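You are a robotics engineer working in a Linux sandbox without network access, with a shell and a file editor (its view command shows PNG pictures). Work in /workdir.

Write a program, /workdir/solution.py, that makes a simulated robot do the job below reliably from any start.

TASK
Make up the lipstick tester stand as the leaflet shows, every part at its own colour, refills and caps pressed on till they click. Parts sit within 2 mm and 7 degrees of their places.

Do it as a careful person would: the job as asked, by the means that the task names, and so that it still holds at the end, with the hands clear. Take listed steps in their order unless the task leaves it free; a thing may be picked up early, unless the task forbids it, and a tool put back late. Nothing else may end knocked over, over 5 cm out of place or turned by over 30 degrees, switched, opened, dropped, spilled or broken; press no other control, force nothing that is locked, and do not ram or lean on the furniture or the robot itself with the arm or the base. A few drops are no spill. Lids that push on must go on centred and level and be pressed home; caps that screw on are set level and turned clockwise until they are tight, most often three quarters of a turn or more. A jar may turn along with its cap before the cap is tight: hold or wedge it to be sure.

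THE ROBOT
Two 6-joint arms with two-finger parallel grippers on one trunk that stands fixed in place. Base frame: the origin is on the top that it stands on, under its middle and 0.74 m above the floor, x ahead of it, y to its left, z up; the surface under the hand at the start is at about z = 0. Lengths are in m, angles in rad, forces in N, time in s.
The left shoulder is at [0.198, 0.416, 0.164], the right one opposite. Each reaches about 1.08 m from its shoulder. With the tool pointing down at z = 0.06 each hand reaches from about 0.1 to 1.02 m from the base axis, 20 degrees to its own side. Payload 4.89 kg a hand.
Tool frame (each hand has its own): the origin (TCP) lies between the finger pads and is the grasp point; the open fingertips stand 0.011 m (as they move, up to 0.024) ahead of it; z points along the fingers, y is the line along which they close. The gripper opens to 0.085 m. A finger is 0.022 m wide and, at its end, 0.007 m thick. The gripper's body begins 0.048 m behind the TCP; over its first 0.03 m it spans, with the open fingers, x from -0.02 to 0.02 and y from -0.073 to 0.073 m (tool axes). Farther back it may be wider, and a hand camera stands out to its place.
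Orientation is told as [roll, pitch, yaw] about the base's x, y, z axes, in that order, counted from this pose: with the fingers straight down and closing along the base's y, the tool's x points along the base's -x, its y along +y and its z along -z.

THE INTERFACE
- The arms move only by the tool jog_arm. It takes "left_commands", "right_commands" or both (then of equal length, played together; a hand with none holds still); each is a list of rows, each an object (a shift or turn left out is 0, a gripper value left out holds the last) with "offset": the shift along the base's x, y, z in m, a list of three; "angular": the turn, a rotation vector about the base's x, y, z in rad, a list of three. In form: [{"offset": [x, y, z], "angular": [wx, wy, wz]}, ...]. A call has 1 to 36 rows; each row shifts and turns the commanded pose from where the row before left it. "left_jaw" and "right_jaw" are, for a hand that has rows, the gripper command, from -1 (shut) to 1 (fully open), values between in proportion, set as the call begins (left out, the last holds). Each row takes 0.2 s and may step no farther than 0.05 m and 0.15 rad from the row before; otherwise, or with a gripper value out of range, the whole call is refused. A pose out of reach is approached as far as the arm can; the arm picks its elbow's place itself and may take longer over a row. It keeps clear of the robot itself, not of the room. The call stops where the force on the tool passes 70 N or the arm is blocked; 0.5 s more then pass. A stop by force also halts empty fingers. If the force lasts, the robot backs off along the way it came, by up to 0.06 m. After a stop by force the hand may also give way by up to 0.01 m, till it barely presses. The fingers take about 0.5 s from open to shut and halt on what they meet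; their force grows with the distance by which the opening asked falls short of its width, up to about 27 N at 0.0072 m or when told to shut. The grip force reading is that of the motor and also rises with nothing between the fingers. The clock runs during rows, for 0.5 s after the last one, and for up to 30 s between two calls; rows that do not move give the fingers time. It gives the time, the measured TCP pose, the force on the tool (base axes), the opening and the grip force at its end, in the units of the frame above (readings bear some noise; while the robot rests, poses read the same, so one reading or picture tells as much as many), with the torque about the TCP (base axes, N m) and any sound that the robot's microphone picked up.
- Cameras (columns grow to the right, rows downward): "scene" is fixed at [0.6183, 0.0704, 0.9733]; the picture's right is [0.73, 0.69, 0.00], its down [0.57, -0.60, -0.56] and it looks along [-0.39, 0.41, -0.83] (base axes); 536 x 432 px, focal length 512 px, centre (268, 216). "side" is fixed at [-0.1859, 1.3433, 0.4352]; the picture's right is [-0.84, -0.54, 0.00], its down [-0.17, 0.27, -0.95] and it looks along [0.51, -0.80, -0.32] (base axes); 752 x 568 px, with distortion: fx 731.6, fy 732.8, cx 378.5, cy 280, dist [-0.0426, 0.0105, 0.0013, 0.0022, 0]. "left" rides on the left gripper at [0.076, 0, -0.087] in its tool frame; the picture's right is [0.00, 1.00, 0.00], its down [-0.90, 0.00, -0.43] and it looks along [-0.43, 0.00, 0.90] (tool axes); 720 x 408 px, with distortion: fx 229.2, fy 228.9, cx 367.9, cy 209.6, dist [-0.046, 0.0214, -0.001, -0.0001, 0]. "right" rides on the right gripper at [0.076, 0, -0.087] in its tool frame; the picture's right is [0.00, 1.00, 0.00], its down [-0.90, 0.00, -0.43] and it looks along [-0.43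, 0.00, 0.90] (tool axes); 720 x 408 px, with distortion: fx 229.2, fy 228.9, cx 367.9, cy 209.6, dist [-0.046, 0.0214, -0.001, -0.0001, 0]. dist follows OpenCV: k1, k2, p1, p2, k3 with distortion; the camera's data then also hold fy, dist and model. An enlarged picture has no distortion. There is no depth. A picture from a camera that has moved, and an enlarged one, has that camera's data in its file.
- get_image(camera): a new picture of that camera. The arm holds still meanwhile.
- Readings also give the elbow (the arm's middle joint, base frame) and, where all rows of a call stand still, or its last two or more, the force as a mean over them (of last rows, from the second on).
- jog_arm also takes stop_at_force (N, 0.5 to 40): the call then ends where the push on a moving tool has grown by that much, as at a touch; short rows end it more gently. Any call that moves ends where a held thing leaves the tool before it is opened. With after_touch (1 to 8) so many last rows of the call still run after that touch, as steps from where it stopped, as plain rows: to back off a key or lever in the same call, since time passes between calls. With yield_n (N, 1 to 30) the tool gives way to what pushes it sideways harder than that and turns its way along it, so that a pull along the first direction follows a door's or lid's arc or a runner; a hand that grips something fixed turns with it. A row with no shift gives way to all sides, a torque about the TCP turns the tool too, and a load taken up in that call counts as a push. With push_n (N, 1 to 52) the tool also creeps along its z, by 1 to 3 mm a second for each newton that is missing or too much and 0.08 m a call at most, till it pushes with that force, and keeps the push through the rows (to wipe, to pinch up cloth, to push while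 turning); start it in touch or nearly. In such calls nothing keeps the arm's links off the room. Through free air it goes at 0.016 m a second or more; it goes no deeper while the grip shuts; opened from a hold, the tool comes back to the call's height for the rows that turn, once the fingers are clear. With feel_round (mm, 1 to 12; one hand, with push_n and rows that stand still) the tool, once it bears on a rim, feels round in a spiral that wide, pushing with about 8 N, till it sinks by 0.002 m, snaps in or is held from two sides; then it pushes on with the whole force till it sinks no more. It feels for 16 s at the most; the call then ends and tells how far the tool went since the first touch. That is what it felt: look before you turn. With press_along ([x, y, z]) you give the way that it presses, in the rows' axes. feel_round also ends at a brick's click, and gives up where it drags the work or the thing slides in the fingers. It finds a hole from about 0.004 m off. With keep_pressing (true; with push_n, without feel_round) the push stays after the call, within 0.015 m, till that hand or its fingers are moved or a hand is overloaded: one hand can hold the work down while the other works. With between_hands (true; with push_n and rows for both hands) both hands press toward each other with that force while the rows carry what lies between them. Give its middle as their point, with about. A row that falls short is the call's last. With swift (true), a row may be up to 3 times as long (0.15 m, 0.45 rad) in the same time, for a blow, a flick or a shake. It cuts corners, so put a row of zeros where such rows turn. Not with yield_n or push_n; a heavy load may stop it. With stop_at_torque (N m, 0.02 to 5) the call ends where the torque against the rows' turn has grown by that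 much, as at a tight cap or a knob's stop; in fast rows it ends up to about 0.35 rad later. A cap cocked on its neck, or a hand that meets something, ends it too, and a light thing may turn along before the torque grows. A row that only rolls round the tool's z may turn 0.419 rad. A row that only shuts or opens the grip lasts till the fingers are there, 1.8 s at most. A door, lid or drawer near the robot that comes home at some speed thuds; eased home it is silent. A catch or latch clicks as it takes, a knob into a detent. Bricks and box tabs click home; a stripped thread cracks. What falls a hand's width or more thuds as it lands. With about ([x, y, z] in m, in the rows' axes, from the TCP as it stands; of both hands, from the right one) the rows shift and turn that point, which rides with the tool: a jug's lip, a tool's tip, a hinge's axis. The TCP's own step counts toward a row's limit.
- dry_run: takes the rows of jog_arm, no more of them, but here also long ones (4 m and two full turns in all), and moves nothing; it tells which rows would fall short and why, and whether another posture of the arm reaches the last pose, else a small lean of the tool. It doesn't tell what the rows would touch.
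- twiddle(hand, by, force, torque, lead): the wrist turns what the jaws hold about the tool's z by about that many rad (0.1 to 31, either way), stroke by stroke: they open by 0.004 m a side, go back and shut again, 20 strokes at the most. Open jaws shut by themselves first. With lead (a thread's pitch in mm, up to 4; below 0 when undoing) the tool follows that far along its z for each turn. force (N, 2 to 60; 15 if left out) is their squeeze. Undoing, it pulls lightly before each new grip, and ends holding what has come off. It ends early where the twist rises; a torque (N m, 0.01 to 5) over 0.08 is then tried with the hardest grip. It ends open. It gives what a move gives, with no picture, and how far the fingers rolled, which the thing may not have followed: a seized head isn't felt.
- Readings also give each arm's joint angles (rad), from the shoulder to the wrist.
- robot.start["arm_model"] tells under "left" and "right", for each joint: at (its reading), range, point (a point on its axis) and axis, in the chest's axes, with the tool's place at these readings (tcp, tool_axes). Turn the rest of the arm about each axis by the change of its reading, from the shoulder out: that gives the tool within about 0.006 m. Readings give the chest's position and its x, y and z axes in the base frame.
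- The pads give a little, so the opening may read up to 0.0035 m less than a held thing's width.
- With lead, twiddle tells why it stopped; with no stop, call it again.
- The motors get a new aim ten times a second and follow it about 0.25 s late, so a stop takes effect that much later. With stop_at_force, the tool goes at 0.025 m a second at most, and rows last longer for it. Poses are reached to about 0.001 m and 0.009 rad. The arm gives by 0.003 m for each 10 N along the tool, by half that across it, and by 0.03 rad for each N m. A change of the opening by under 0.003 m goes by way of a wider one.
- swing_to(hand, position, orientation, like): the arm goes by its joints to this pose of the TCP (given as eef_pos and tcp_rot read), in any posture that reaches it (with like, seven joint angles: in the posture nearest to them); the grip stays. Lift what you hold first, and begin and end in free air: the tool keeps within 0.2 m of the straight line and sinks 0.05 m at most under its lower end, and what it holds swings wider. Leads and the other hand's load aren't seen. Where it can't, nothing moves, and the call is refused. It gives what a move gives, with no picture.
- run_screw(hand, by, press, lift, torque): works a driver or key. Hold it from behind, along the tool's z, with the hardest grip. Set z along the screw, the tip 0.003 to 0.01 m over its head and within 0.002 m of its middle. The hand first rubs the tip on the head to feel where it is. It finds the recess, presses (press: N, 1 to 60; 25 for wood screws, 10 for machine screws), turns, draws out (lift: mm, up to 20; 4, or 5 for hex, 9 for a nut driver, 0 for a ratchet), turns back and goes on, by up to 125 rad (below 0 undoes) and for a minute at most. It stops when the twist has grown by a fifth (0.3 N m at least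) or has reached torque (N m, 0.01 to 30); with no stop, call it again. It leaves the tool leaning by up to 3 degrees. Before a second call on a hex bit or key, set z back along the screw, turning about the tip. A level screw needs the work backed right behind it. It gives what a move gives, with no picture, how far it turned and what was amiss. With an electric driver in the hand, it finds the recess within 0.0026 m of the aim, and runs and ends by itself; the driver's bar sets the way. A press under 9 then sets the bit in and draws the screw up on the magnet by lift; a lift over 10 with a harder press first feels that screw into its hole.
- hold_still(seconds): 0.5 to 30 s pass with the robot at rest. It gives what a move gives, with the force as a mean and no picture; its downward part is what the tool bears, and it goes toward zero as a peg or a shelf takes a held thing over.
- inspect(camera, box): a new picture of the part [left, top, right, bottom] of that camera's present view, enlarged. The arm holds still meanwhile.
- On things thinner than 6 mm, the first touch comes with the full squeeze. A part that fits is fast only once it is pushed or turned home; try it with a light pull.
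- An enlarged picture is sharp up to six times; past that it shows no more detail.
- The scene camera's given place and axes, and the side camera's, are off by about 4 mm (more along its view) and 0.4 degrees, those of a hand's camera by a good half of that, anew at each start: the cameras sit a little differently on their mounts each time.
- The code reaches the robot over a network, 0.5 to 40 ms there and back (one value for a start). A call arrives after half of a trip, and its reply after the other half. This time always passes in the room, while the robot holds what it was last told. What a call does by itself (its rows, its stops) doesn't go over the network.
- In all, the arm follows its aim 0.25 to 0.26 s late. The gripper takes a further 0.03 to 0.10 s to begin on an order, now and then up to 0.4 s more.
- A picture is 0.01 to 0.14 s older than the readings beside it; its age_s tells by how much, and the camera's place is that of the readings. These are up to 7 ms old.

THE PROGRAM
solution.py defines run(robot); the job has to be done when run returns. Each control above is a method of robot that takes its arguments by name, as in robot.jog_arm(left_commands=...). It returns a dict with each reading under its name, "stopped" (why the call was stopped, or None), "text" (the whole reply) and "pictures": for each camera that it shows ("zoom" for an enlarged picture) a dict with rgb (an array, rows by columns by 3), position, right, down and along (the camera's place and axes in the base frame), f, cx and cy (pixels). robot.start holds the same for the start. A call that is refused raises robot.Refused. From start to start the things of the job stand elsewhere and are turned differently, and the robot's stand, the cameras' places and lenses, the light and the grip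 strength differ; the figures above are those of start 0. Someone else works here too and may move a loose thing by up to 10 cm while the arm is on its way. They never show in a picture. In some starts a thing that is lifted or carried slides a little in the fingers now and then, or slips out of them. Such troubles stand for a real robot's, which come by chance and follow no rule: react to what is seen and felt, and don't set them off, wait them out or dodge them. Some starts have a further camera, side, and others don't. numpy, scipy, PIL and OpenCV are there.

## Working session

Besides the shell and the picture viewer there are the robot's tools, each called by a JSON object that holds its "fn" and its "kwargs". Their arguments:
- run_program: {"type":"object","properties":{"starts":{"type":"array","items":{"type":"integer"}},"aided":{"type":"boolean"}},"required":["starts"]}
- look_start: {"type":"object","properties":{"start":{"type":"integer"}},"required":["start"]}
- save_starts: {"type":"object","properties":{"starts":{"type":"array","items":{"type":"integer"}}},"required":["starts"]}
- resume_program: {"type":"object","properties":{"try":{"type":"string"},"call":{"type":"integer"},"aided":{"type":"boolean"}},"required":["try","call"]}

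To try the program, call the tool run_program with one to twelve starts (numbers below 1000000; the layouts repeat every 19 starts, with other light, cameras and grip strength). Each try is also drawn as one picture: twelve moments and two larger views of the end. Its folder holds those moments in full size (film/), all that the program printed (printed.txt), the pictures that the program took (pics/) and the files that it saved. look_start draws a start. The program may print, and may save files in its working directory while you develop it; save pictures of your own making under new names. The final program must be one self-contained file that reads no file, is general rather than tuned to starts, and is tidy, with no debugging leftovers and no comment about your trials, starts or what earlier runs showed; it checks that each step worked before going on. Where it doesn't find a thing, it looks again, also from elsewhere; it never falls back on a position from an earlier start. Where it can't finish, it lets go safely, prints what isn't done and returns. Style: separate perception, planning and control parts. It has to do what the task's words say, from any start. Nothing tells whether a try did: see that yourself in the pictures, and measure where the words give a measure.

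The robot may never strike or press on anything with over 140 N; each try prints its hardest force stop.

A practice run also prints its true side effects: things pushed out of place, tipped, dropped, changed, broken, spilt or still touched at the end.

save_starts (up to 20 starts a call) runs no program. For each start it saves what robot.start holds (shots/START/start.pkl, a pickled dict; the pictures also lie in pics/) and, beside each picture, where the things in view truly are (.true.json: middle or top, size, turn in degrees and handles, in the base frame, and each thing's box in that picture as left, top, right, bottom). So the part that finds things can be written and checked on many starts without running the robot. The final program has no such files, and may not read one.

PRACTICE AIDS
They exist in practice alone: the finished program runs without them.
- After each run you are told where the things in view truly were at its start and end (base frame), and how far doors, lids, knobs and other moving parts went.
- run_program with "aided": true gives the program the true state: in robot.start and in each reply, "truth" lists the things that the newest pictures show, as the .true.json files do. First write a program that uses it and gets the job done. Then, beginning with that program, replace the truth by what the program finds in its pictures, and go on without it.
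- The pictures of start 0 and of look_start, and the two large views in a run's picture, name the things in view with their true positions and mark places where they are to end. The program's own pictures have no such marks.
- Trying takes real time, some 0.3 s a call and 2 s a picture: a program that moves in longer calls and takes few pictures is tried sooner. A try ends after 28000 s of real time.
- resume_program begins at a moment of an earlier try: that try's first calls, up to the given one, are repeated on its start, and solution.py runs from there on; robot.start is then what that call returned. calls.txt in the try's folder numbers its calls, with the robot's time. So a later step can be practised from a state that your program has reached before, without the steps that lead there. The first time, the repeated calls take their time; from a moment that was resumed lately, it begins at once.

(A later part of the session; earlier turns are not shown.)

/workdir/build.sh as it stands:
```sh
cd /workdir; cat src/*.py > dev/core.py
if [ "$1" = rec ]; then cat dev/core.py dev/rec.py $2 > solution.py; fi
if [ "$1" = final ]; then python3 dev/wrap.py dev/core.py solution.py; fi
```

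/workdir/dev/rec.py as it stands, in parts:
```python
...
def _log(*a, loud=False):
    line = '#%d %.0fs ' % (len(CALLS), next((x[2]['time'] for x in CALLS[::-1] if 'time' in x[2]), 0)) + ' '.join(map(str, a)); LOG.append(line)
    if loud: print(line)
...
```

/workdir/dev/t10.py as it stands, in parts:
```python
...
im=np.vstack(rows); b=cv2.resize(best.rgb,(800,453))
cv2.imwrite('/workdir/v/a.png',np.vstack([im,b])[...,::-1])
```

```bash
cd /workdir && cat dev/lg.sh; sh dev/lg.sh 029_start142 300 340 170; echo; for s in 141 146 147 149; do grep "see_seated [23] sign" runs/029_start$s/log.txt | cut -c1-140; done
```

```text
#!/bin/sh
# lg.sh RUN FROM TO : log lines in a range of calls
awk -v a=$2 -v b=$3 '{n=substr($1,2)+0; if(n>=a&&n<=b) print}' /workdir/runs/$1/log.txt | sed "s/{'stop_at_force': \([0-9.]*\)}/f\1/; s/  */ /g; s/ tilt / t/" | cut -c1-${4:-170}
#300 513s jog f4 (367.9 314.4 104.2) F (0.5 0.2 1.4) w21.7 
#302 514s see_gripped sign s0.95 d(0.1 0.9 -0.1) a(0.0 0.0 0.0) err (-0.2 3.0 -0.1) t0/0
#303 516s line_up 
#305 521s see_held sign s0.92 d(6.0 0.1 0.5) a(0.2 -6.8 -0.0) err (3.8 -0.1 0.6) t7/0
#305 521s see_stand stand s0.88 d(0.1 0.3 0.0) a(0.0 0.0 -0.0) err (0.5 0.4 0.0) t0/0
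#307 524s see_held sign s0.96 d(-3.9 -0.0 2.0) a(-0.1 4.9 0.0) err (-1.1 0.1 1.9) t5/7
#307 524s see_stand stand s0.89 d(-0.0 -0.0 0.0) a(0.0 0.0 0.0) err (0.4 0.4 0.0) t0/0
#309 526s see_held sign s0.96 d(-0.2 -0.1 0.1) a(-0.0 0.1 0.0) err (-1.4 0.3 1.4) t0/2
#309 526s see_stand stand s0.90 d(-0.1 0.0 0.0) a(0.0 0.0 0.0) err (0.3 0.4 0.0) t0/0
#311 531s jog f4 (283.2 485.6 131.5) F (0.3 -0.7 -0.9) w4.3 
#312 531s see_held sign s0.95 d(-0.3 -0.1 -0.0) a(-0.0 0.1 0.0) err (-0.8 -0.4 2.4) t0/2
#312 531s see_stand same
#313 532s press_home 
#314 536s jog f5 (283.8 485.6 113.0) F (-0.6 0.8 0.6) w4.3 STOP 15 touch 
#315 537s jog f12 (283.7 485.6 112.0) F (-1.4 -0.1 1.7) w4.3 STOP 6 touch 
#315 537s release 
#319 541s see_stand same
#319 541s see_seated 1 None
#319 541s stand_views 
#325 553s see_stand stand s0.97 d(-0.1 -0.2 0.0) a(0.0 0.0 -0.0) err (0.3 0.2 0.0) t0/0
#325 553s see_stand stand s0.89 d(-0.1 -0.2 0.0) a(0.0 0.0 0.0) err (0.2 0.1 0.0) t0/0
#325 553s see_stand stand s0.94 d(-0.1 -0.4 0.0) a(0.0 0.0 -0.0) err (0.2 -0.0 0.0) t0/0
#325 553s see_seated 3 sign s0.89 d(0.7 1.5 1.2) a(-2.1 -0.1 -0.0) err (0.0 -0.3 1.2) t2/2
#325 553s bring_home [('sign', '')]
#329 563s jog f4 (285.1 485.7 121.0) F (-0.3 0.2 -0.5) w22.0 
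#330 564s jog f4 (282.9 485.8 114.1) F (-0.9 0.1 0.4) w22.0 
#332 565s see_gripped sign s0.95 d(0.7 0.1 -0.2) a(0.0 0.0 0.0) err (-0.0 0.7 1.0) t0/0
#332 565s press_home 
#333 567s jog f5 (282.9 485.6 114.1) F (0.4 -0.8 1.2) w3.8 STOP 3 touch 
#333 567s release 
#337 570s see_stand same
#337 570s see_seated 1 None
#337 570s stand_views 

#355 602s   see_seated 3 sign s0.81 d(-0.5 0.4 6.9) a(-2.5 -5.3 -0.0) err (-0.2 -0.4 -0.1) tilt 6/6
#379 644s   see_seated 3 sign s0.86 d(-0.3 0.4 0.7) a(0.1 -0.0 -0.0) err (0.3 -0.3 0.7) tilt 0/0
#385 661s   see_seated 3 sign s0.89 d(-0.2 0.2 0.2) a(-0.1 0.0 -0.0) err (0.3 -0.6 0.2) tilt 0/0
#327 545s   see_seated 3 sign s0.81 d(1.7 0.2 1.0) a(0.0 2.1 -0.0) err (-0.4 -0.1 1.0) tilt 2/2
#345 572s   see_seated 3 sign s0.65 d(0.1 1.1 -0.8) a(-0.0 -0.5 0.0) err (-0.3 0.1 -0.8) tilt 0/0
#351 587s   see_seated 3 sign s0.77 d(0.3 0.2 0.9) a(0.0 0.3 0.0) err (0.0 -0.1 0.9) tilt 0/0
#323 518s   see_seated 3 sign s0.87 d(-1.2 0.9 -1.2) a(-0.3 -1.9 -0.0) err (-0.2 0.4 -1.2) tilt 2/2
#341 545s   see_seated 3 sign s0.84 d(0.1 0.7 0.7) a(-0.0 -0.1 -0.0) err (0.0 0.0 0.7) tilt 0/0
#347 560s   see_seated 3 sign s0.80 d(0.4 0.6 -0.1) a(0.0 0.2 0.0) err (0.3 0.0 -0.1) tilt 0/0
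#342 561s   see_seated 3 sign s0.91 d(-0.6 -2.3 0.3) a(2.9 -0.7 0.0) err (-0.1 0.3 0.3) tilt 3/3
#360 592s   see_seated 3 sign s0.85 d(0.1 0.0 -0.6) a(0.0 -0.0 0.0) err (-0.4 0.6 -0.6) tilt 0/0
#366 607s   see_seated 3 sign s0.85 d(-0.2 -0.1 0.1) a(0.1 -0.0 0.0) err (-0.5 0.8 0.1) tilt 0/0
```

```bash
cd /workdir && sh build.sh final && cp solution.py dev/final_v1.py && rm -rf src_bak && cp -r src src_v1
```

```text
(no output)
```

{"fn": "run_program", "kwargs": {"starts": [150,151,152,153,154,155,156,157,158,159]}}

```text
start 150: the program ran to its end; ended at 799 s after 443 calls; force stops 0; side effects: none; picture: runs/030_start150/film.png
truly, at the start (base frame, m): black tester stand middle [0.25, 0.615, 0.013], turned -86.0 degrees; red lipstick case middle [0.526, 0.85, 0.018], turned 145.0 degrees; orange lipstick case middle [0.438, 0.566, 0.018], turned 111.0 degrees; pink lipstick case middle [0.216, 0.759, 0.018], turned -146.0 degrees; purple lipstick case middle [0.409, 0.731, 0.018], turned 31.0 degrees; cream header sign middle [0.431, 0.219, 0.055], turned -97.0 degrees; red lipstick refill middle [0.161, 0.309, 0.031], turned 71.0 degrees; red-topped cap middle [0.415, 0.792, 0.024], turned -157.0 degrees; orange lipstick refill middle [0.187, 0.409, 0.031], turned -148.0 degrees; orange-topped cap middle [0.319, 0.752, 0.024], turned 89.0 degrees; pink lipstick refill middle [0.294, 0.203, 0.039], turned -83.0 degrees; pink-topped cap middle [0.374, 0.68, 0.024], turned 2.0 degrees; purple lipstick refill middle [0.33, 0.429, 0.031], turned -33.0 degrees; purple-topped cap middle [0.375, 0.635, 0.024], turned 159.0 degrees; spray pump middle [0.355, 0.08, 0.057], turned -90.0 degrees; leaflet middle [0.639, -0.025, 0.133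], turned -90.0 degrees
truly, at the end (base frame, m): black tester stand middle [0.25, 0.615, 0.013], turned -86.0 degrees; red lipstick case middle [0.234, 0.683, 0.03], turned -86.0 degrees; orange lipstick case middle [0.236, 0.637, 0.03], turned -86.0 degrees; pink lipstick case middle [0.239, 0.591, 0.03], turned -176.0 degrees; purple lipstick case middle [0.242, 0.546, 0.03], turned 4.0 degrees; cream header sign middle [0.285, 0.617, 0.062], turned -86.0 degrees; red lipstick refill middle [0.234, 0.683, 0.059], turned -150.0 degrees; red-topped cap middle [0.234, 0.683, 0.074], turned -77.0 degrees; orange lipstick refill middle [0.236, 0.637, 0.059], turned -53.0 degrees; orange-topped cap middle [0.236, 0.637, 0.074], turned -102.0 degrees; pink lipstick refill middle [0.239, 0.591, 0.059], turned -79.0 degrees; pink-topped cap middle [0.239, 0.591, 0.074], turned 20.0 degrees; purple lipstick refill middle [0.242, 0.546, 0.059], turned -89.0 degrees; purple-topped cap middle [0.242, 0.546, 0.074], turned -25.0 degrees; leaflet middle [0.63, 0.572, 0.133], turned -90.0 degrees; refill holder middle [0.268, 0.224, 0.014], turned -83.0 degrees
The tester stand is made up.

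start 151: the program ran to its end; ended at 580 s after 349 calls; force stops 0; side effects: none; picture: runs/030_start151/film.png
truly, at the start (base frame, m): black tester stand middle [0.259, 0.584, 0.013], turned 6.0 degrees; red lipstick case middle [0.156, 0.799, 0.018], turned 45.0 degrees; orange lipstick case middle [0.205, 0.693, 0.018], turned -4.0 degrees; pink lipstick case middle [0.325, 0.876, 0.018], turned 86.0 degrees; purple lipstick case middle [0.435, 0.704, 0.018], turned 178.0 degrees; cream header sign middle [0.394, 0.33, 0.055], turned -97.0 degrees; red lipstick refill middle [0.288, 0.242, 0.031], turned 180.0 degrees; red-topped cap middle [0.314, 0.708, 0.024], turned -129.0 degrees; orange lipstick refill middle [0.041, 0.553, 0.009], turned -132.0 degrees; orange-topped cap middle [0.397, 0.864, 0.024], turned -151.0 degrees; pink lipstick refill middle [0.306, 0.361, 0.039], turned -75.0 degrees; pink-topped cap middle [0.261, 0.793, 0.024], turned 4.0 degrees; purple lipstick refill middle [0.293, 0.408, 0.039], turned -75.0 degrees; purple-topped cap middle [0.358, 0.805, 0.024], turned 98.0 degrees; spray pump middle [0.355, 0.13, 0.057], turned -90.0 degrees; leaflet middle [0.639, 0.025, 0.133], turned -90.0 degrees
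truly, at the end (base frame, m): black tester stand middle [0.259, 0.584, 0.013], turned 6.0 degrees; red lipstick case middle [0.193, 0.564, 0.03], turned -84.0 degrees; orange lipstick case middle [0.238, 0.57, 0.03], turned 6.0 degrees; pink lipstick case middle [0.284, 0.575, 0.03], turned 96.0 degrees; purple lipstick case middle [0.33, 0.58, 0.03], turned -174.0 degrees; cream header sign middle [0.256, 0.62, 0.062], turned 6.0 degrees; red lipstick refill middle [0.193, 0.564, 0.059], turned 159.0 degrees; red-topped cap middle [0.193, 0.564, 0.074], turned 53.0 degrees; orange lipstick refill middle [0.238, 0.57, 0.059], turned -156.0 degrees; orange-topped cap middle [0.238, 0.57, 0.074], turned 6.0 degrees; pink lipstick refill middle [0.284, 0.575, 0.059], turned -54.0 degrees; pink-topped cap middle [0.284, 0.575, 0.074], turned -79.0 degrees; purple lipstick refill middle [0.33, 0.58, 0.059], turned -23.0 degrees; purple-topped cap middle [0.33, 0.58, 0.074], turned 106.0 degrees; refill holder middle [0.277, 0.38, 0.014], turned -75.0 degrees; slotted sign holder middle [0.394, 0.33, 0.009], turned -97.0 degrees
The tester stand is made up.

start 152: the program ran to its end; ended at 766 s after 414 calls; force stops 0; side effects: none; picture: runs/030_start152/film.png
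truly, at the start (base frame, m): black tester stand middle [0.293, 0.58, 0.013], turned -105.0 degrees; red lipstick case middle [0.135, 0.521, 0.018], turned 45.0 degrees; orange lipstick case middle [0.313, 0.858, 0.018], turned 140.0 degrees; pink lipstick case middle [0.297, 0.797, 0.018], turned -73.0 degrees; purple lipstick case middle [0.44, 0.567, 0.018], turned -23.0 degrees; cream header sign middle [0.434, 0.323, 0.055], turned -88.0 degrees; red lipstick refill middle [0.107, 0.288, 0.031], turned -58.0 degrees; red-topped cap middle [0.427, 0.835, 0.024], turned 105.0 degrees; orange lipstick refill middle [0.051, 0.268, 0.009], turned -17.0 degrees; orange-topped cap middle [0.47, 0.665, 0.024], turned 40.0 degrees; pink lipstick refill middle [0.368, 0.187, 0.031], turned 2.0 degrees; pink-topped cap middle [0.371, 0.779, 0.024], turned 117.0 degrees; purple lipstick refill middle [0.368, 0.258, 0.031], turned -164.0 degrees; purple-topped cap middle [0.306, 0.736, 0.024], turned 80.0 degrees; leaflet middle [0.639, -0.025, 0.133], turned -90.0 degrees; pump holder middle [0.355, 0.08, 0.041], turned -90.0 degrees
truly, at the end (base frame, m): black tester stand middle [0.292, 0.581, 0.013], turned -104.0 degrees; red lipstick case middle [0.298, 0.651, 0.03], turned 76.0 degrees; orange lipstick case middle [0.286, 0.606, 0.03], turned -104.0 degrees; pink lipstick case middle [0.275, 0.562, 0.03], turned -104.0 degrees; purple lipstick case middle [0.264, 0.517, 0.03], turned 76.0 degrees; cream header sign middle [0.328, 0.572, 0.062], turned -104.0 degrees; red lipstick refill middle [0.298, 0.651, 0.059], turned 61.0 degrees; red-topped cap middle [0.298, 0.651, 0.074], turned 166.0 degrees; orange lipstick refill middle [0.286, 0.606, 0.059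], turned -33.0 degrees; orange-topped cap middle [0.286, 0.606, 0.074], turned 75.0 degrees; pink lipstick refill middle [0.275, 0.562, 0.059], turned 29.0 degrees; pink-topped cap middle [0.275, 0.562, 0.074], turned 89.0 degrees; purple lipstick refill middle [0.264, 0.517, 0.059], turned -74.0 degrees; purple-topped cap middle [0.264, 0.517, 0.074], turned 67.0 degrees; leaflet middle [0.62, 0.546, 0.133], turned -93.0 degrees; slotted sign holder middle [0.434, 0.323, 0.009], turned -88.0 degrees
The tester stand is made up.

start 153: the program ran to its end; ended at 664 s after 375 calls; force stops 0; side effects: none; picture: runs/030_start153/film.png
truly, at the start (base frame, m): black tester stand middle [0.169, 0.206, 0.013], turned 155.0 degrees; red lipstick case middle [0.326, 0.302, 0.018], turned 3.0 degrees; pink lipstick case middle [0.454, 0.155, 0.018], turned -40.0 degrees; purple lipstick case middle [0.226, 0.005, 0.018], turned 1.0 degrees; cream header sign middle [0.445, -0.237, 0.055], turned -100.0 degrees; red lipstick refill middle [0.062, -0.119, 0.031], turned 87.0 degrees; red-topped cap middle [0.331, 0.441, 0.024], turned 120.0 degrees; orange lipstick refill middle [0.281, 0.002, 0.031], turned 100.0 degrees; orange-topped cap middle [0.319, 0.195, 0.024], turned 169.0 degrees; pink lipstick refill middle [0.248, -0.246, 0.039], turned -86.0 degrees; pink-topped cap middle [0.465, 0.268, 0.024], turned 12.0 degrees; purple lipstick refill middle [0.141, -0.014, 0.031], turned -162.0 degrees; purple-topped cap middle [0.369, 0.188, 0.024], turned -29.0 degrees; leaflet middle [0.639, -0.475, 0.133], turned -90.0 degrees; slotted sign holder middle [0.445, -0.237, 0.009], turned -100.0 degrees; spray pump middle [0.355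, -0.37, 0.057], turned -90.0 degrees
truly, at the end (base frame, m): black tester stand middle [0.168, 0.206, 0.013], turned 155.0 degrees; red lipstick case middle [0.235, 0.188, 0.03], turned -25.0 degrees; orange lipstick case middle [0.194, 0.206, 0.03], turned 65.0 degrees; pink lipstick case middle [0.153, 0.226, 0.03], turned 65.0 degrees; purple lipstick case middle [0.111, 0.246, 0.03], turned -115.0 degrees; cream header sign middle [0.153, 0.173, 0.062], turned -25.0 degrees; red lipstick refill middle [0.235, 0.188, 0.059], turned 62.0 degrees; red-topped cap middle [0.235, 0.188, 0.074], turned 118.0 degrees; orange lipstick refill middle [0.194, 0.206, 0.059], turned -136.0 degrees; orange-topped cap middle [0.194, 0.206, 0.074], turned 144.0 degrees; pink lipstick refill middle [0.153, 0.226, 0.059], turned -171.0 degrees; pink-topped cap middle [0.153, 0.226, 0.074], turned 78.0 degrees; purple lipstick refill middle [0.111, 0.246, 0.059], turned 112.0 degrees; purple-topped cap middle [0.111, 0.246, 0.074], turned -174.0 degrees; refill holder middle [0.222, -0.224, 0.014], turned -86.0 degrees
The tester stand is made up.

start 154: the program ran to its end; ended at 603 s after 346 calls; force stops 0; side effects: none; picture: runs/030_start154/film.png
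truly, at the start (base frame, m): black tester stand middle [0.2, 0.66, 0.013], turned 49.0 degrees; red lipstick case middle [0.343, 0.789, 0.018], turned -35.0 degrees; orange lipstick case middle [0.337, 0.61, 0.018], turned -157.0 degrees; pink lipstick case middle [0.34, 0.896, 0.018], turned 80.0 degrees; purple lipstick case middle [0.253, 0.799, 0.018], turned -28.0 degrees; cream header sign middle [0.406, 0.318, 0.055], turned -88.0 degrees; red-topped cap middle [0.403, 0.76, 0.024], turned 116.0 degrees; orange lipstick refill middle [0.259, 0.352, 0.031], turned 114.0 degrees; orange-topped cap middle [0.367, 0.718, 0.024], turned 100.0 degrees; pink lipstick refill middle [0.262, 0.186, 0.031], turned 94.0 degrees; pink-topped cap middle [0.47, 0.636, 0.024], turned 172.0 degrees; purple lipstick refill middle [0.327, 0.383, 0.031], turned 151.0 degrees; purple-topped cap middle [0.418, 0.685, 0.024], turned 170.0 degrees; spray pump middle [0.355, 0.08, 0.057], turned -90.0 degrees; pump holder middle [0.355, 0.08, 0.041], turned -90.0 degrees; leaflet middle [0.639, -0.025, 0.133], turned -90.0 degrees
truly, at the end (base frame, m): black tester stand middle [0.2, 0.66, 0.013], turned 49.0 degrees; red lipstick case middle [0.164, 0.6, 0.03], turned -131.0 degrees; orange lipstick case middle [0.194, 0.634, 0.03], turned -41.0 degrees; pink lipstick case middle [0.224, 0.669, 0.03], turned 49.0 degrees; purple lipstick case middle [0.255, 0.704, 0.03], turned 139.0 degrees; cream header sign middle [0.173, 0.684, 0.062], turned 49.0 degrees; red lipstick refill middle [0.164, 0.6, 0.059], turned 97.0 degrees; red-topped cap middle [0.164, 0.6, 0.074], turned -44.0 degrees; orange lipstick refill middle [0.194, 0.634, 0.059], turned -152.0 degrees;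 orange-topped cap middle [0.194, 0.634, 0.074], turned 103.0 degrees; pink lipstick refill middle [0.224, 0.669, 0.059], turned 97.0 degrees; pink-topped cap middle [0.224, 0.669, 0.074], turned -140.0 degrees; purple lipstick refill middle [0.255, 0.704, 0.059], turned -176.0 degrees; purple-topped cap middle [0.255, 0.704, 0.074], turned -142.0 degrees
The tester stand is made up.

start 155: the program ran to its end; ended at 568 s after 333 calls; force stops 0; side effects: none; picture: runs/030_start155/film.png
truly, at the start (base frame, m): black tester stand middle [0.197, 0.692, 0.013], turned -77.0 degrees; red lipstick case middle [0.403, 0.529, 0.018], turned -145.0 degrees; orange lipstick case middle [0.465, 0.729, 0.018], turned -101.0 degrees; pink lipstick case middle [0.322, 0.538, 0.018], turned -146.0 degrees; purple lipstick case middle [0.377, 0.636, 0.018], turned -70.0 degrees; cream header sign middle [0.424, 0.254, 0.055], turned -53.0 degrees; red lipstick refill middle [0.18, 0.255, 0.031], turned -63.0 degrees; red-topped cap middle [0.307, 0.867, 0.024], turned -73.0 degrees; orange lipstick refill middle [0.173, 0.467, 0.031], turned -73.0 degrees; orange-topped cap middle [0.454, 0.791, 0.024], turned 106.0 degrees; pink lipstick refill middle [0.28, 0.241, 0.031], turned -112.0 degrees; pink-topped cap middle [0.362, 0.756, 0.024], turned -82.0 degrees; purple lipstick refill middle [0.21, 0.407, 0.031], turned 152.0 degrees; purple-topped cap middle [0.383, 0.797, 0.024], turned -70.0 degrees; spray pump middle [0.355, 0.13, 0.057], turned -90.0 degrees; pump holder middle [0.355, 0.13, 0.041], turned -90.0 degrees
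truly, at the end (base frame, m): black tester stand middle [0.197, 0.692, 0.013], turned -77.0 degrees; red lipstick case middle [0.17, 0.756, 0.03], turned -77.0 degrees; orange lipstick case middle [0.18, 0.712, 0.03], turned 13.0 degrees; pink lipstick case middle [0.19, 0.667, 0.03], turned -168.0 degrees; purple lipstick case middle [0.201, 0.623, 0.03], turned -167.0 degrees; cream header sign middle [0.232, 0.699, 0.062], turned 103.0 degrees; red lipstick refill middle [0.17, 0.756, 0.059], turned 69.0 degrees; red-topped cap middle [0.17, 0.756, 0.074], turned -2.0 degrees; orange lipstick refill middle [0.18, 0.712, 0.059], turned 15.0 degrees; orange-topped cap middle [0.18, 0.712, 0.074], turned -106.0 degrees; pink lipstick refill middle [0.19, 0.667, 0.059], turned -84.0 degrees; pink-topped cap middle [0.19, 0.667, 0.074], turned -86.0 degrees; purple lipstick refill middle [0.201, 0.623, 0.059], turned -180.0 degrees; purple-topped cap middle [0.201, 0.623, 0.074], turned 152.0 degrees; refill holder middle [0.26, 0.32, 0.014], turned -90.0 degrees
The tester stand is made up.

start 156: the program ran to its end; ended at 568 s after 329 calls; force stops 0; side effects: none; picture: runs/030_start156/film.png
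truly, at the start (base frame, m): black tester stand middle [0.265, 0.585, 0.013], turned -153.0 degrees; red lipstick case middle [0.313, 0.736, 0.018], turned 140.0 degrees; orange lipstick case middle [0.235, 0.806, 0.018], turned 153.0 degrees; pink lipstick case middle [0.46, 0.723, 0.018], turned -179.0 degrees; purple lipstick case middle [0.288, 0.8, 0.018], turned 19.0 degrees; cream header sign middle [0.43, 0.289, 0.055], turned -95.0 degrees; red lipstick refill middle [0.256, 0.247, 0.031], turned -122.0 degrees; red-topped cap middle [0.325, 0.931, 0.024], turned -122.0 degrees; orange lipstick refill middle [0.201, 0.435, 0.038], turned -132.0 degrees; orange-topped cap middle [0.266, 0.877, 0.024], turned -68.0 degrees; pink lipstick refill middle [0.332, 0.281, 0.031], turned -78.0 degrees; pink-topped cap middle [0.442, 0.851, 0.024], turned -69.0 degrees; purple lipstick refill middle [0.367, 0.401, 0.031], turned -11.0 degrees; purple-topped cap middle [0.382, 0.72, 0.024], turned -124.0 degrees; leaflet middle [0.639, 0.025, 0.133], turned -90.0 degrees; spray pump middle [0.355, 0.13, 0.057], turned -90.0 degrees
truly, at the end (base frame, m): black tester stand middle [0.265, 0.585, 0.013], turned -152.0 degrees; red lipstick case middle [0.32, 0.627, 0.03], turned 118.0 degrees; orange lipstick case middle [0.279, 0.607, 0.03], turned 118.0 degrees; pink lipstick case middle [0.239, 0.585, 0.03], turned 28.0 degrees; purple lipstick case middle [0.198, 0.564, 0.03], turned -152.0 degrees; cream header sign middle [0.281, 0.553, 0.062], turned 28.0 degrees; red lipstick refill middle [0.32, 0.627, 0.059], turned -6.0 degrees; red-topped cap middle [0.32, 0.627, 0.074], turned -109.0 degrees; orange lipstick refill middle [0.279, 0.607, 0.059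], turned -104.0 degrees; orange-topped cap middle [0.279, 0.607, 0.074], turned -145.0 degrees; pink lipstick refill middle [0.239, 0.585, 0.059], turned 84.0 degrees; pink-topped cap middle [0.239, 0.585, 0.074], turned 107.0 degrees; purple lipstick refill middle [0.198, 0.564, 0.059], turned -133.0 degrees; purple-topped cap middle [0.198, 0.564, 0.074], turned 68.0 degrees; refill holder middle [0.241, 0.376, 0.014], turned -112.0 degrees; leaflet middle [0.61, 0.533, 0.133], turned -85.0 degrees
The tester stand is made up.

start 157: the program ran to its end; ended at 582 s after 334 calls; force stops 0; side effects: none; picture: runs/030_start157/film.png
truly, at the start (base frame, m): black tester stand middle [0.228, 0.116, 0.013], turned -97.0 degrees; red lipstick case middle [0.357, 0.246, 0.018], turned -84.0 degrees; orange lipstick case middle [0.366, 0.172, 0.018], turned -39.0 degrees; pink lipstick case middle [0.306, 0.323, 0.018], turned -92.0 degrees; purple lipstick case middle [0.225, 0.335, 0.018], turned -47.0 degrees; cream header sign middle [0.377, -0.228, 0.055], turned -80.0 degrees; red lipstick refill middle [0.138, -0.117, 0.031], turned -93.0 degrees; red-topped cap middle [0.304, 0.411, 0.024], turned -36.0 degrees; orange lipstick refill middle [0.111, -0.055, 0.031], turned -26.0 degrees; orange-topped cap middle [0.443, 0.367, 0.024], turned 64.0 degrees; pink lipstick refill middle [0.291, -0.252, 0.039], turned -98.0 degrees; pink-topped cap middle [0.385, 0.328, 0.024], turned 15.0 degrees; purple lipstick refill middle [0.195, -0.076, 0.031], turned -14.0 degrees; purple-topped cap middle [0.469, 0.194, 0.024], turned 28.0 degrees; leaflet middle [0.614, 0.133, 0.133], turned -85.0 degrees; slotted sign holder middle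 [0.377, -0.228, 0.009], turned -80.0 degrees
truly, at the end (base frame, m): black tester stand middle [0.228, 0.116, 0.013], turned -97.0 degrees; red lipstick case middle [0.224, 0.187, 0.03], turned 173.0 degrees; orange lipstick case middle [0.218, 0.141, 0.03], turned -97.0 degrees; pink lipstick case middle [0.213, 0.094, 0.03], turned -97.0 degrees; purple lipstick case middle [0.208, 0.048, 0.03], turned -97.0 degrees; cream header sign middle [0.263, 0.111, 0.062], turned -97.0 degrees; red lipstick refill middle [0.224, 0.187, 0.059], turned -25.0 degrees; red-topped cap middle [0.224, 0.187, 0.074], turned 76.0 degrees; orange lipstick refill middle [0.218, 0.141, 0.059], turned -137.0 degrees; orange-topped cap middle [0.218, 0.141, 0.074], turned 27.0 degrees; pink lipstick refill middle [0.213, 0.094, 0.059], turned 150.0 degrees; pink-topped cap middle [0.213, 0.094, 0.074], turned -111.0 degrees; purple lipstick refill middle [0.208, 0.048, 0.059], turned 100.0 degrees; purple-topped cap middle [0.208, 0.048, 0.074], turned -68.0 degrees; refill holder middle [0.271, -0.224, 0.014], turned -98.0 degrees; leaflet middle [0.614, 0.133, 0.133], turned -85.0 degrees
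The tester stand is made up.

start 158: the program ran to its end; ended at 637 s after 364 calls; force stops 0; side effects: none; picture: runs/030_start158/film.png
truly, at the start (base frame, m): black tester stand middle [0.217, 0.594, 0.013], turned -94.0 degrees; red lipstick case middle [0.388, 0.581, 0.018], turned 91.0 degrees; orange lipstick case middle [0.349, 0.692, 0.018], turned -62.0 degrees; pink lipstick case middle [0.225, 0.817, 0.018], turned -70.0 degrees; purple lipstick case middle [0.242, 0.926, 0.018], turned -109.0 degrees; cream header sign middle [0.378, 0.282, 0.055], turned -85.0 degrees; red lipstick refill middle [0.129, 0.208, 0.031], turned -122.0 degrees; red-topped cap middle [0.361, 0.932, 0.024], turned 88.0 degrees; orange lipstick refill middle [0.192, 0.346, 0.01], turned -163.0 degrees; orange-topped cap middle [0.401, 0.835, 0.024], turned 89.0 degrees; pink lipstick refill middle [0.32, 0.263, 0.031], turned -3.0 degrees; pink-topped cap middle [0.293, 0.752, 0.024], turned 88.0 degrees; purple lipstick refill middle [0.295, 0.379, 0.039], turned -87.0 degrees; purple-topped cap middle [0.444, 0.665, 0.024], turned 49.0 degrees; leaflet middle [0.639, 0.025, 0.133], turned -90.0 degrees; spray pump middle [0.355, 0.13, 0.057], turned -90.0 degrees
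truly, at the end (base frame, m): black tester stand middle [0.217, 0.593, 0.013], turned -94.0 degrees; red lipstick case middle [0.21, 0.663, 0.03], turned 86.0 degrees; orange lipstick case middle [0.208, 0.617, 0.03], turned -4.0 degrees; pink lipstick case middle [0.203, 0.572, 0.03], turned 86.0 degrees; purple lipstick case middle [0.2, 0.525, 0.03], turned -94.0 degrees; cream header sign middle [0.254, 0.591, 0.062], turned -94.0 degrees; red lipstick refill middle [0.21, 0.663, 0.059], turned 9.0 degrees; red-topped cap middle [0.21, 0.663, 0.074], turned 174.0 degrees; orange lipstick refill middle [0.208, 0.617, 0.059], turned -38.0 degrees; orange-topped cap middle [0.208, 0.617, 0.074], turned 130.0 degrees; pink lipstick refill middle [0.203, 0.572, 0.059], turned -141.0 degrees; pink-topped cap middle [0.203, 0.572, 0.074], turned 129.0 degrees; purple lipstick refill middle [0.2, 0.525, 0.059], turned -91.0 degrees; purple-topped cap middle [0.2, 0.525, 0.074], turned -76.0 degrees; refill holder middle [0.272, 0.355, 0.014], turned -87.0 degrees; leaflet middle [0.604, 0.504, 0.133], turned -89.0 degrees
The tester stand is made up.

start 159: the program ran to its end; ended at 914 s after 500 calls; force stops 0; side effects: none; picture: runs/030_start159/film.png
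truly, at the start (base frame, m): black tester stand middle [0.289, 0.63, 0.013], turned 1.0 degrees; red lipstick case middle [0.355, 0.888, 0.018], turned -10.0 degrees; orange lipstick case middle [0.48, 0.561, 0.018], turned -136.0 degrees; pink lipstick case middle [0.295, 0.806, 0.018], turned 34.0 degrees; purple lipstick case middle [0.228, 0.772, 0.018], turned -51.0 degrees; cream header sign middle [0.414, 0.37, 0.055], turned -111.0 degrees; red-topped cap middle [0.478, 0.918, 0.024], turned 40.0 degrees; orange lipstick refill middle [0.193, 0.454, 0.031], turned -76.0 degrees; orange-topped cap middle [0.461, 0.755, 0.024], turned -98.0 degrees; pink lipstick refill middle [0.338, 0.385, 0.031], turned 76.0 degrees; pink-topped cap middle [0.34, 0.789, 0.024], turned -12.0 degrees; purple lipstick refill middle [0.29, 0.395, 0.031], turned -150.0 degrees; purple-topped cap middle [0.408, 0.816, 0.024], turned 13.0 degrees; leaflet middle [0.639, 0.025, 0.133], turned -90.0 degrees; spray pump middle [0.355, 0.13, 0.057], turned -90.0 degrees; pump holder middle [0.355, 0.13, 0.041], turned -90.0 degrees
truly, at the end (base frame, m): black tester stand middle [0.289, 0.63, 0.013], turned 1.0 degrees; red lipstick case middle [0.221, 0.616, 0.03], turned 92.0 degrees; orange lipstick case middle [0.267, 0.617, 0.03], turned -89.0 degrees; pink lipstick case middle [0.312, 0.618, 0.03], turned -88.0 degrees; purple lipstick case middle [0.359, 0.62, 0.03], turned -88.0 degrees; cream header sign middle [0.289, 0.665, 0.062], turned 1.0 degrees; red lipstick refill middle [0.221, 0.616, 0.059], turned 27.0 degrees; red-topped cap middle [0.221, 0.616, 0.074], turned -138.0 degrees; orange lipstick refill middle [0.267, 0.617, 0.059], turned -59.0 degrees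; orange-topped cap middle [0.267, 0.617, 0.074], turned 23.0 degrees; pink lipstick refill middle [0.312, 0.618, 0.059], turned 93.0 degrees; pink-topped cap middle [0.312, 0.618, 0.074], turned -131.0 degrees; purple lipstick refill middle [0.359, 0.62, 0.059], turned 137.0 degrees; purple-topped cap middle [0.359, 0.62, 0.074], turned 16.0 degrees; leaflet middle [0.629, 0.624, 0.133], turned -92.0 degrees; slotted sign holder middle [0.414, 0.37, 0.009], turned -111.0 degrees
The tester stand is made up.
```

```bash
cd /workdir && ls runs/030_start159 && ls runs/030_start159/pics | head -8 && cat runs/030_start159/printed.txt | cut -c1-300 && sed -n 60,75p runs/030_start159/calls.txt | cut -c1-260; ls runs/030_start159/film
```

```text
calls.txt
film
film.png
pics
printed.txt
solution.py
000_left.json
000_left.png
000_right.json
000_right.png
000_scene.json
000_scene.png
000_side.json
000_side.png
The tester stand is made up.
60 90.7 s inspect
61 95.2 s jog_arm
62 95.2 s get_image
63 99.8 s jog_arm
64 99.9 s get_image
65 107.5 s jog_arm
66 107.5 s get_image
67 114.1 s jog_arm
68 114.1 s get_image
69 118.6 s jog_arm
70 118.6 s inspect
71 119.8 s jog_arm
72 122.1 s jog_arm
73 123.4 s jog_arm
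74 124.5 s jog_arm
75 124.6 s inspect
00_0s.png
01_39s.png
02_64s.png
03_107s.png
04_155s.png
05_226s.png
06_289s.png
07_405s.png
08_557s.png
09_736s.png
10_818s.png
11_914s.png
```

View /workdir/runs/030_start159/film.png

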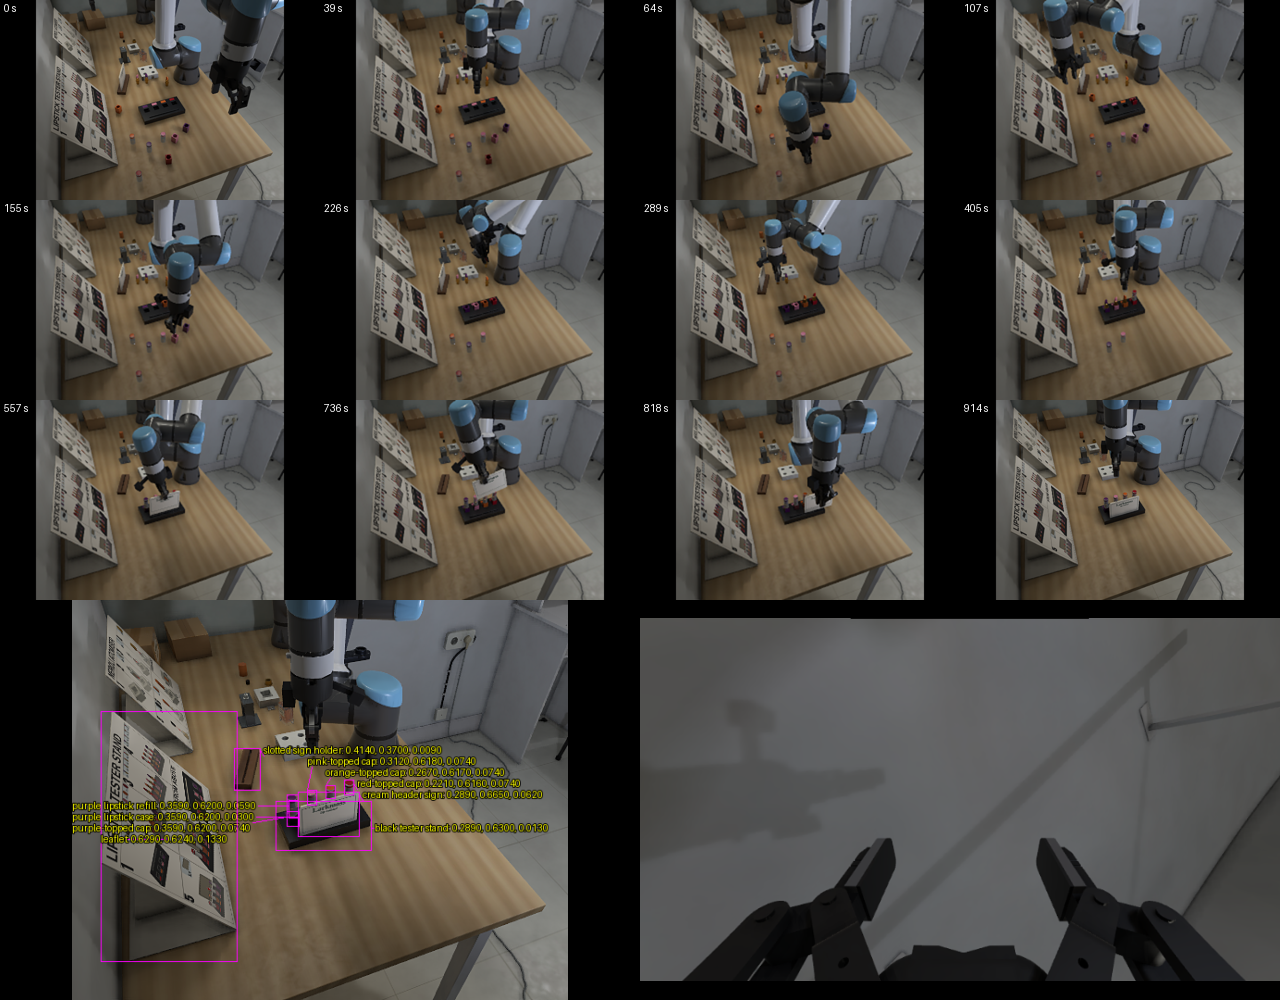

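```bash
cd /workdir && cat > dev/strip.py <<'E'
"""strip.py RUN T0 T1 [every] [cols] [w]: montage of the program's own pictures of a clean run, between two times."""
import sys,glob,cv2,numpy as np
run,t0,t1=sys.argv[1],float(sys.argv[2]),float(sys.argv[3]); every=int(sys.argv[4]) if len(sys.argv)>4 else 1; cols=int(sys.argv[5]) if len(sys.argv)>5 else 6; w=int(sys.argv[6]) if len(sys.argv)>6 else 240
C=[l.split() for l in open(f'/workdir/runs/{run}/calls.txt') if l[0].isdigit()]
P=[(int(l[0]),float(l[1])) for l in C if l[3] in('inspect','get_image')]
F=sorted([f for f in glob.glob(f'/workdir/runs/{run}/pics/*.png') if not f.split('/')[-1].startswith('000')],key=lambda f:int(f.split('/')[-1].split('_')[0]))
print(len(P),len(F))
T=[]
for (n,t),f in list(zip(P[::-1],F[::-1]))[::-1]:
    if t0<=t<=t1:
        im=cv2.resize(cv2.imread(f),(w,w*408//720),interpolation=cv2.INTER_AREA); cv2.putText(im,'%d %.0fs'%(n,t),(2,12),0,0.42,(0,255,255),1); T.append(im)
T=T[::every]; T+=[0*T[0]]*(-len(T)%cols)
cv2.imwrite('/workdir/v/a.png',np.vstack([np.hstack(T[i:i+cols]) for i in range(0,len(T),cols)]))
E
python3 dev/strip.py 030_start159 520 920
```

```text
161 161
```

View /workdir/v/a.png

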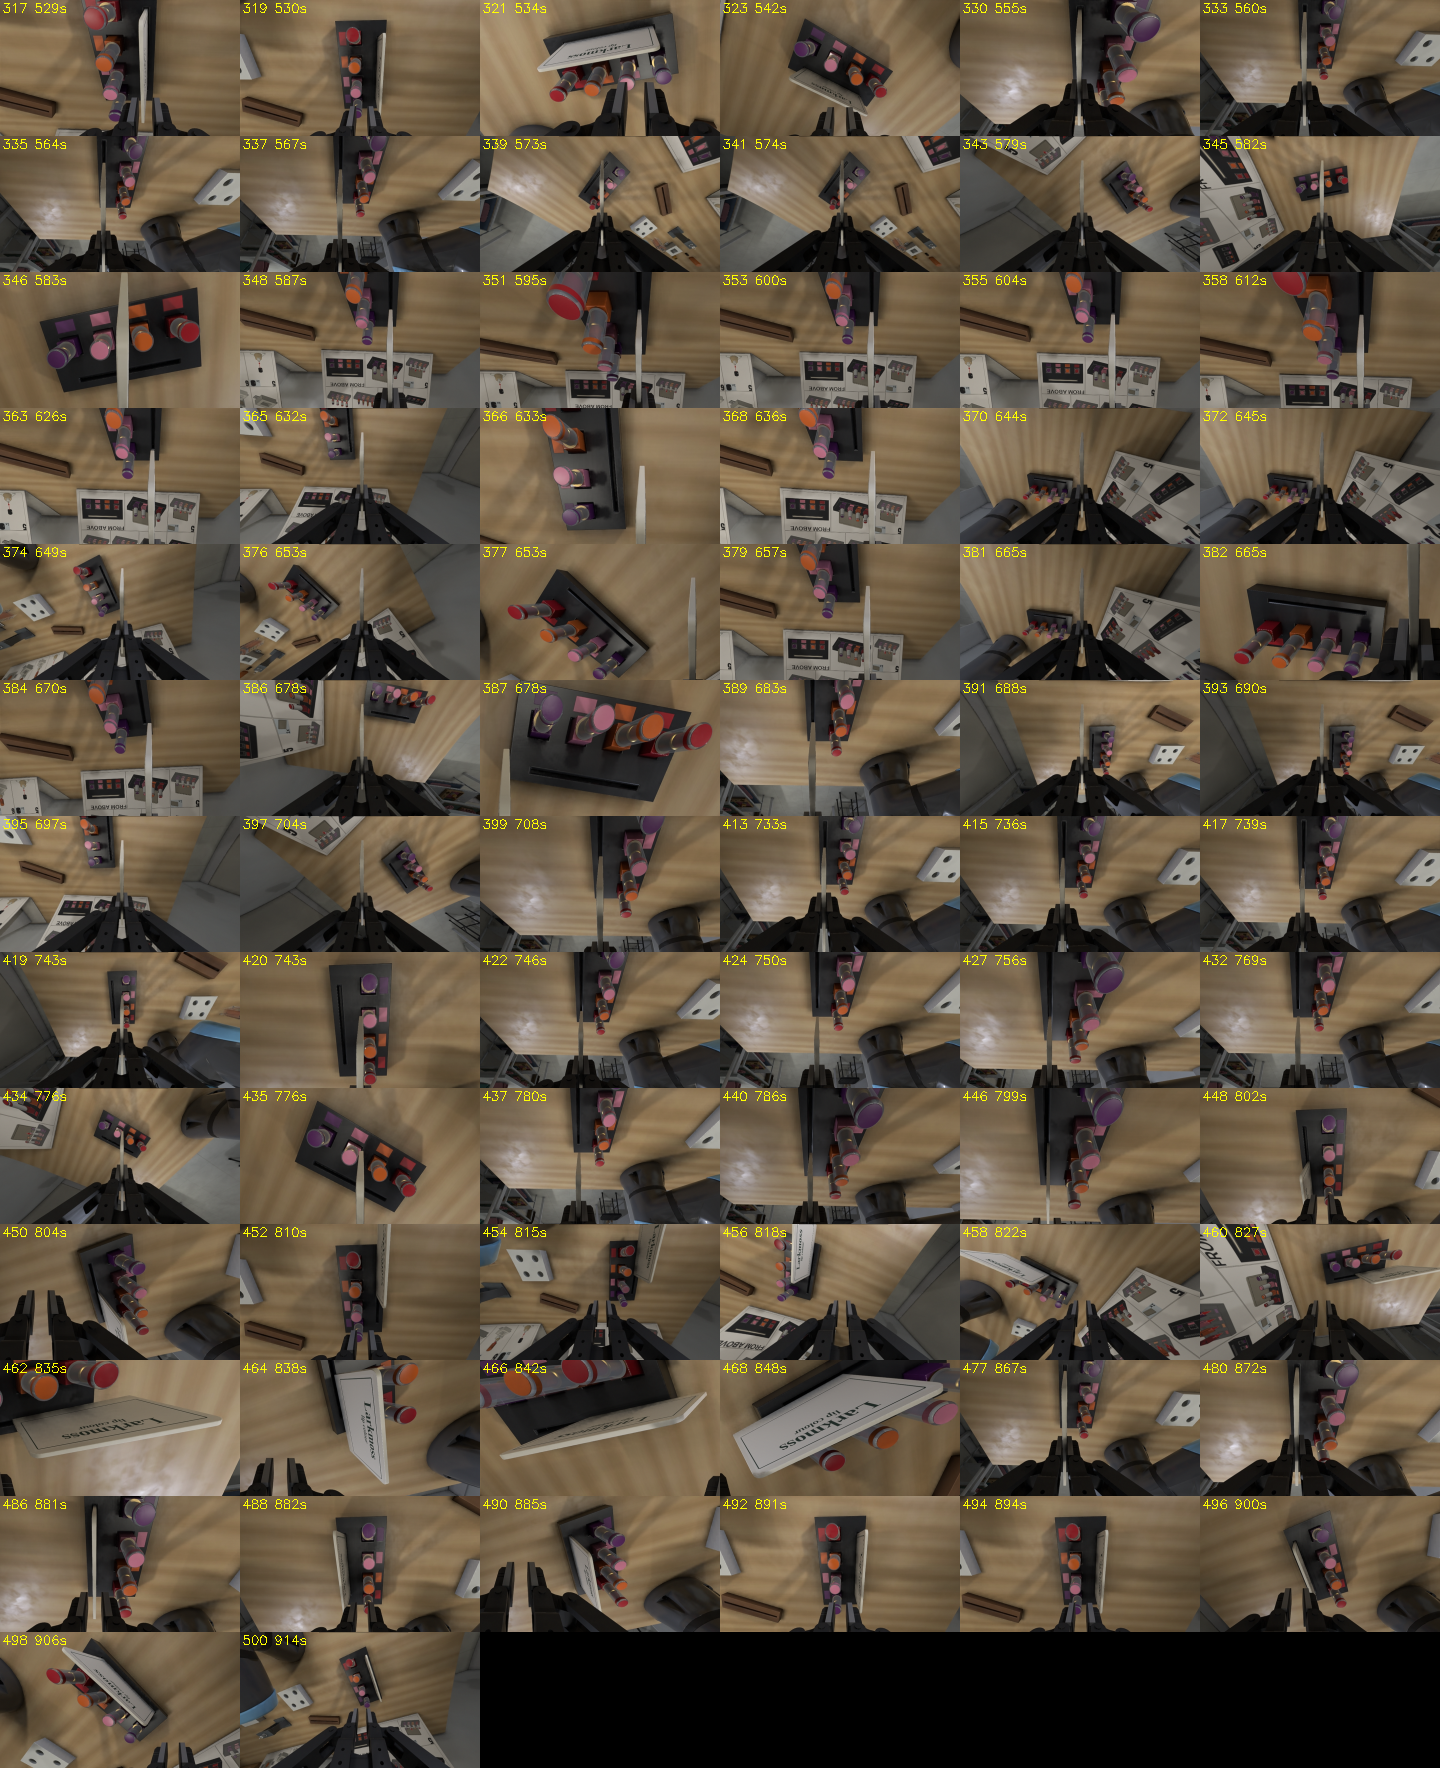

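```bash
cd /workdir && sh build.sh rec
```

```text
(no output)
```

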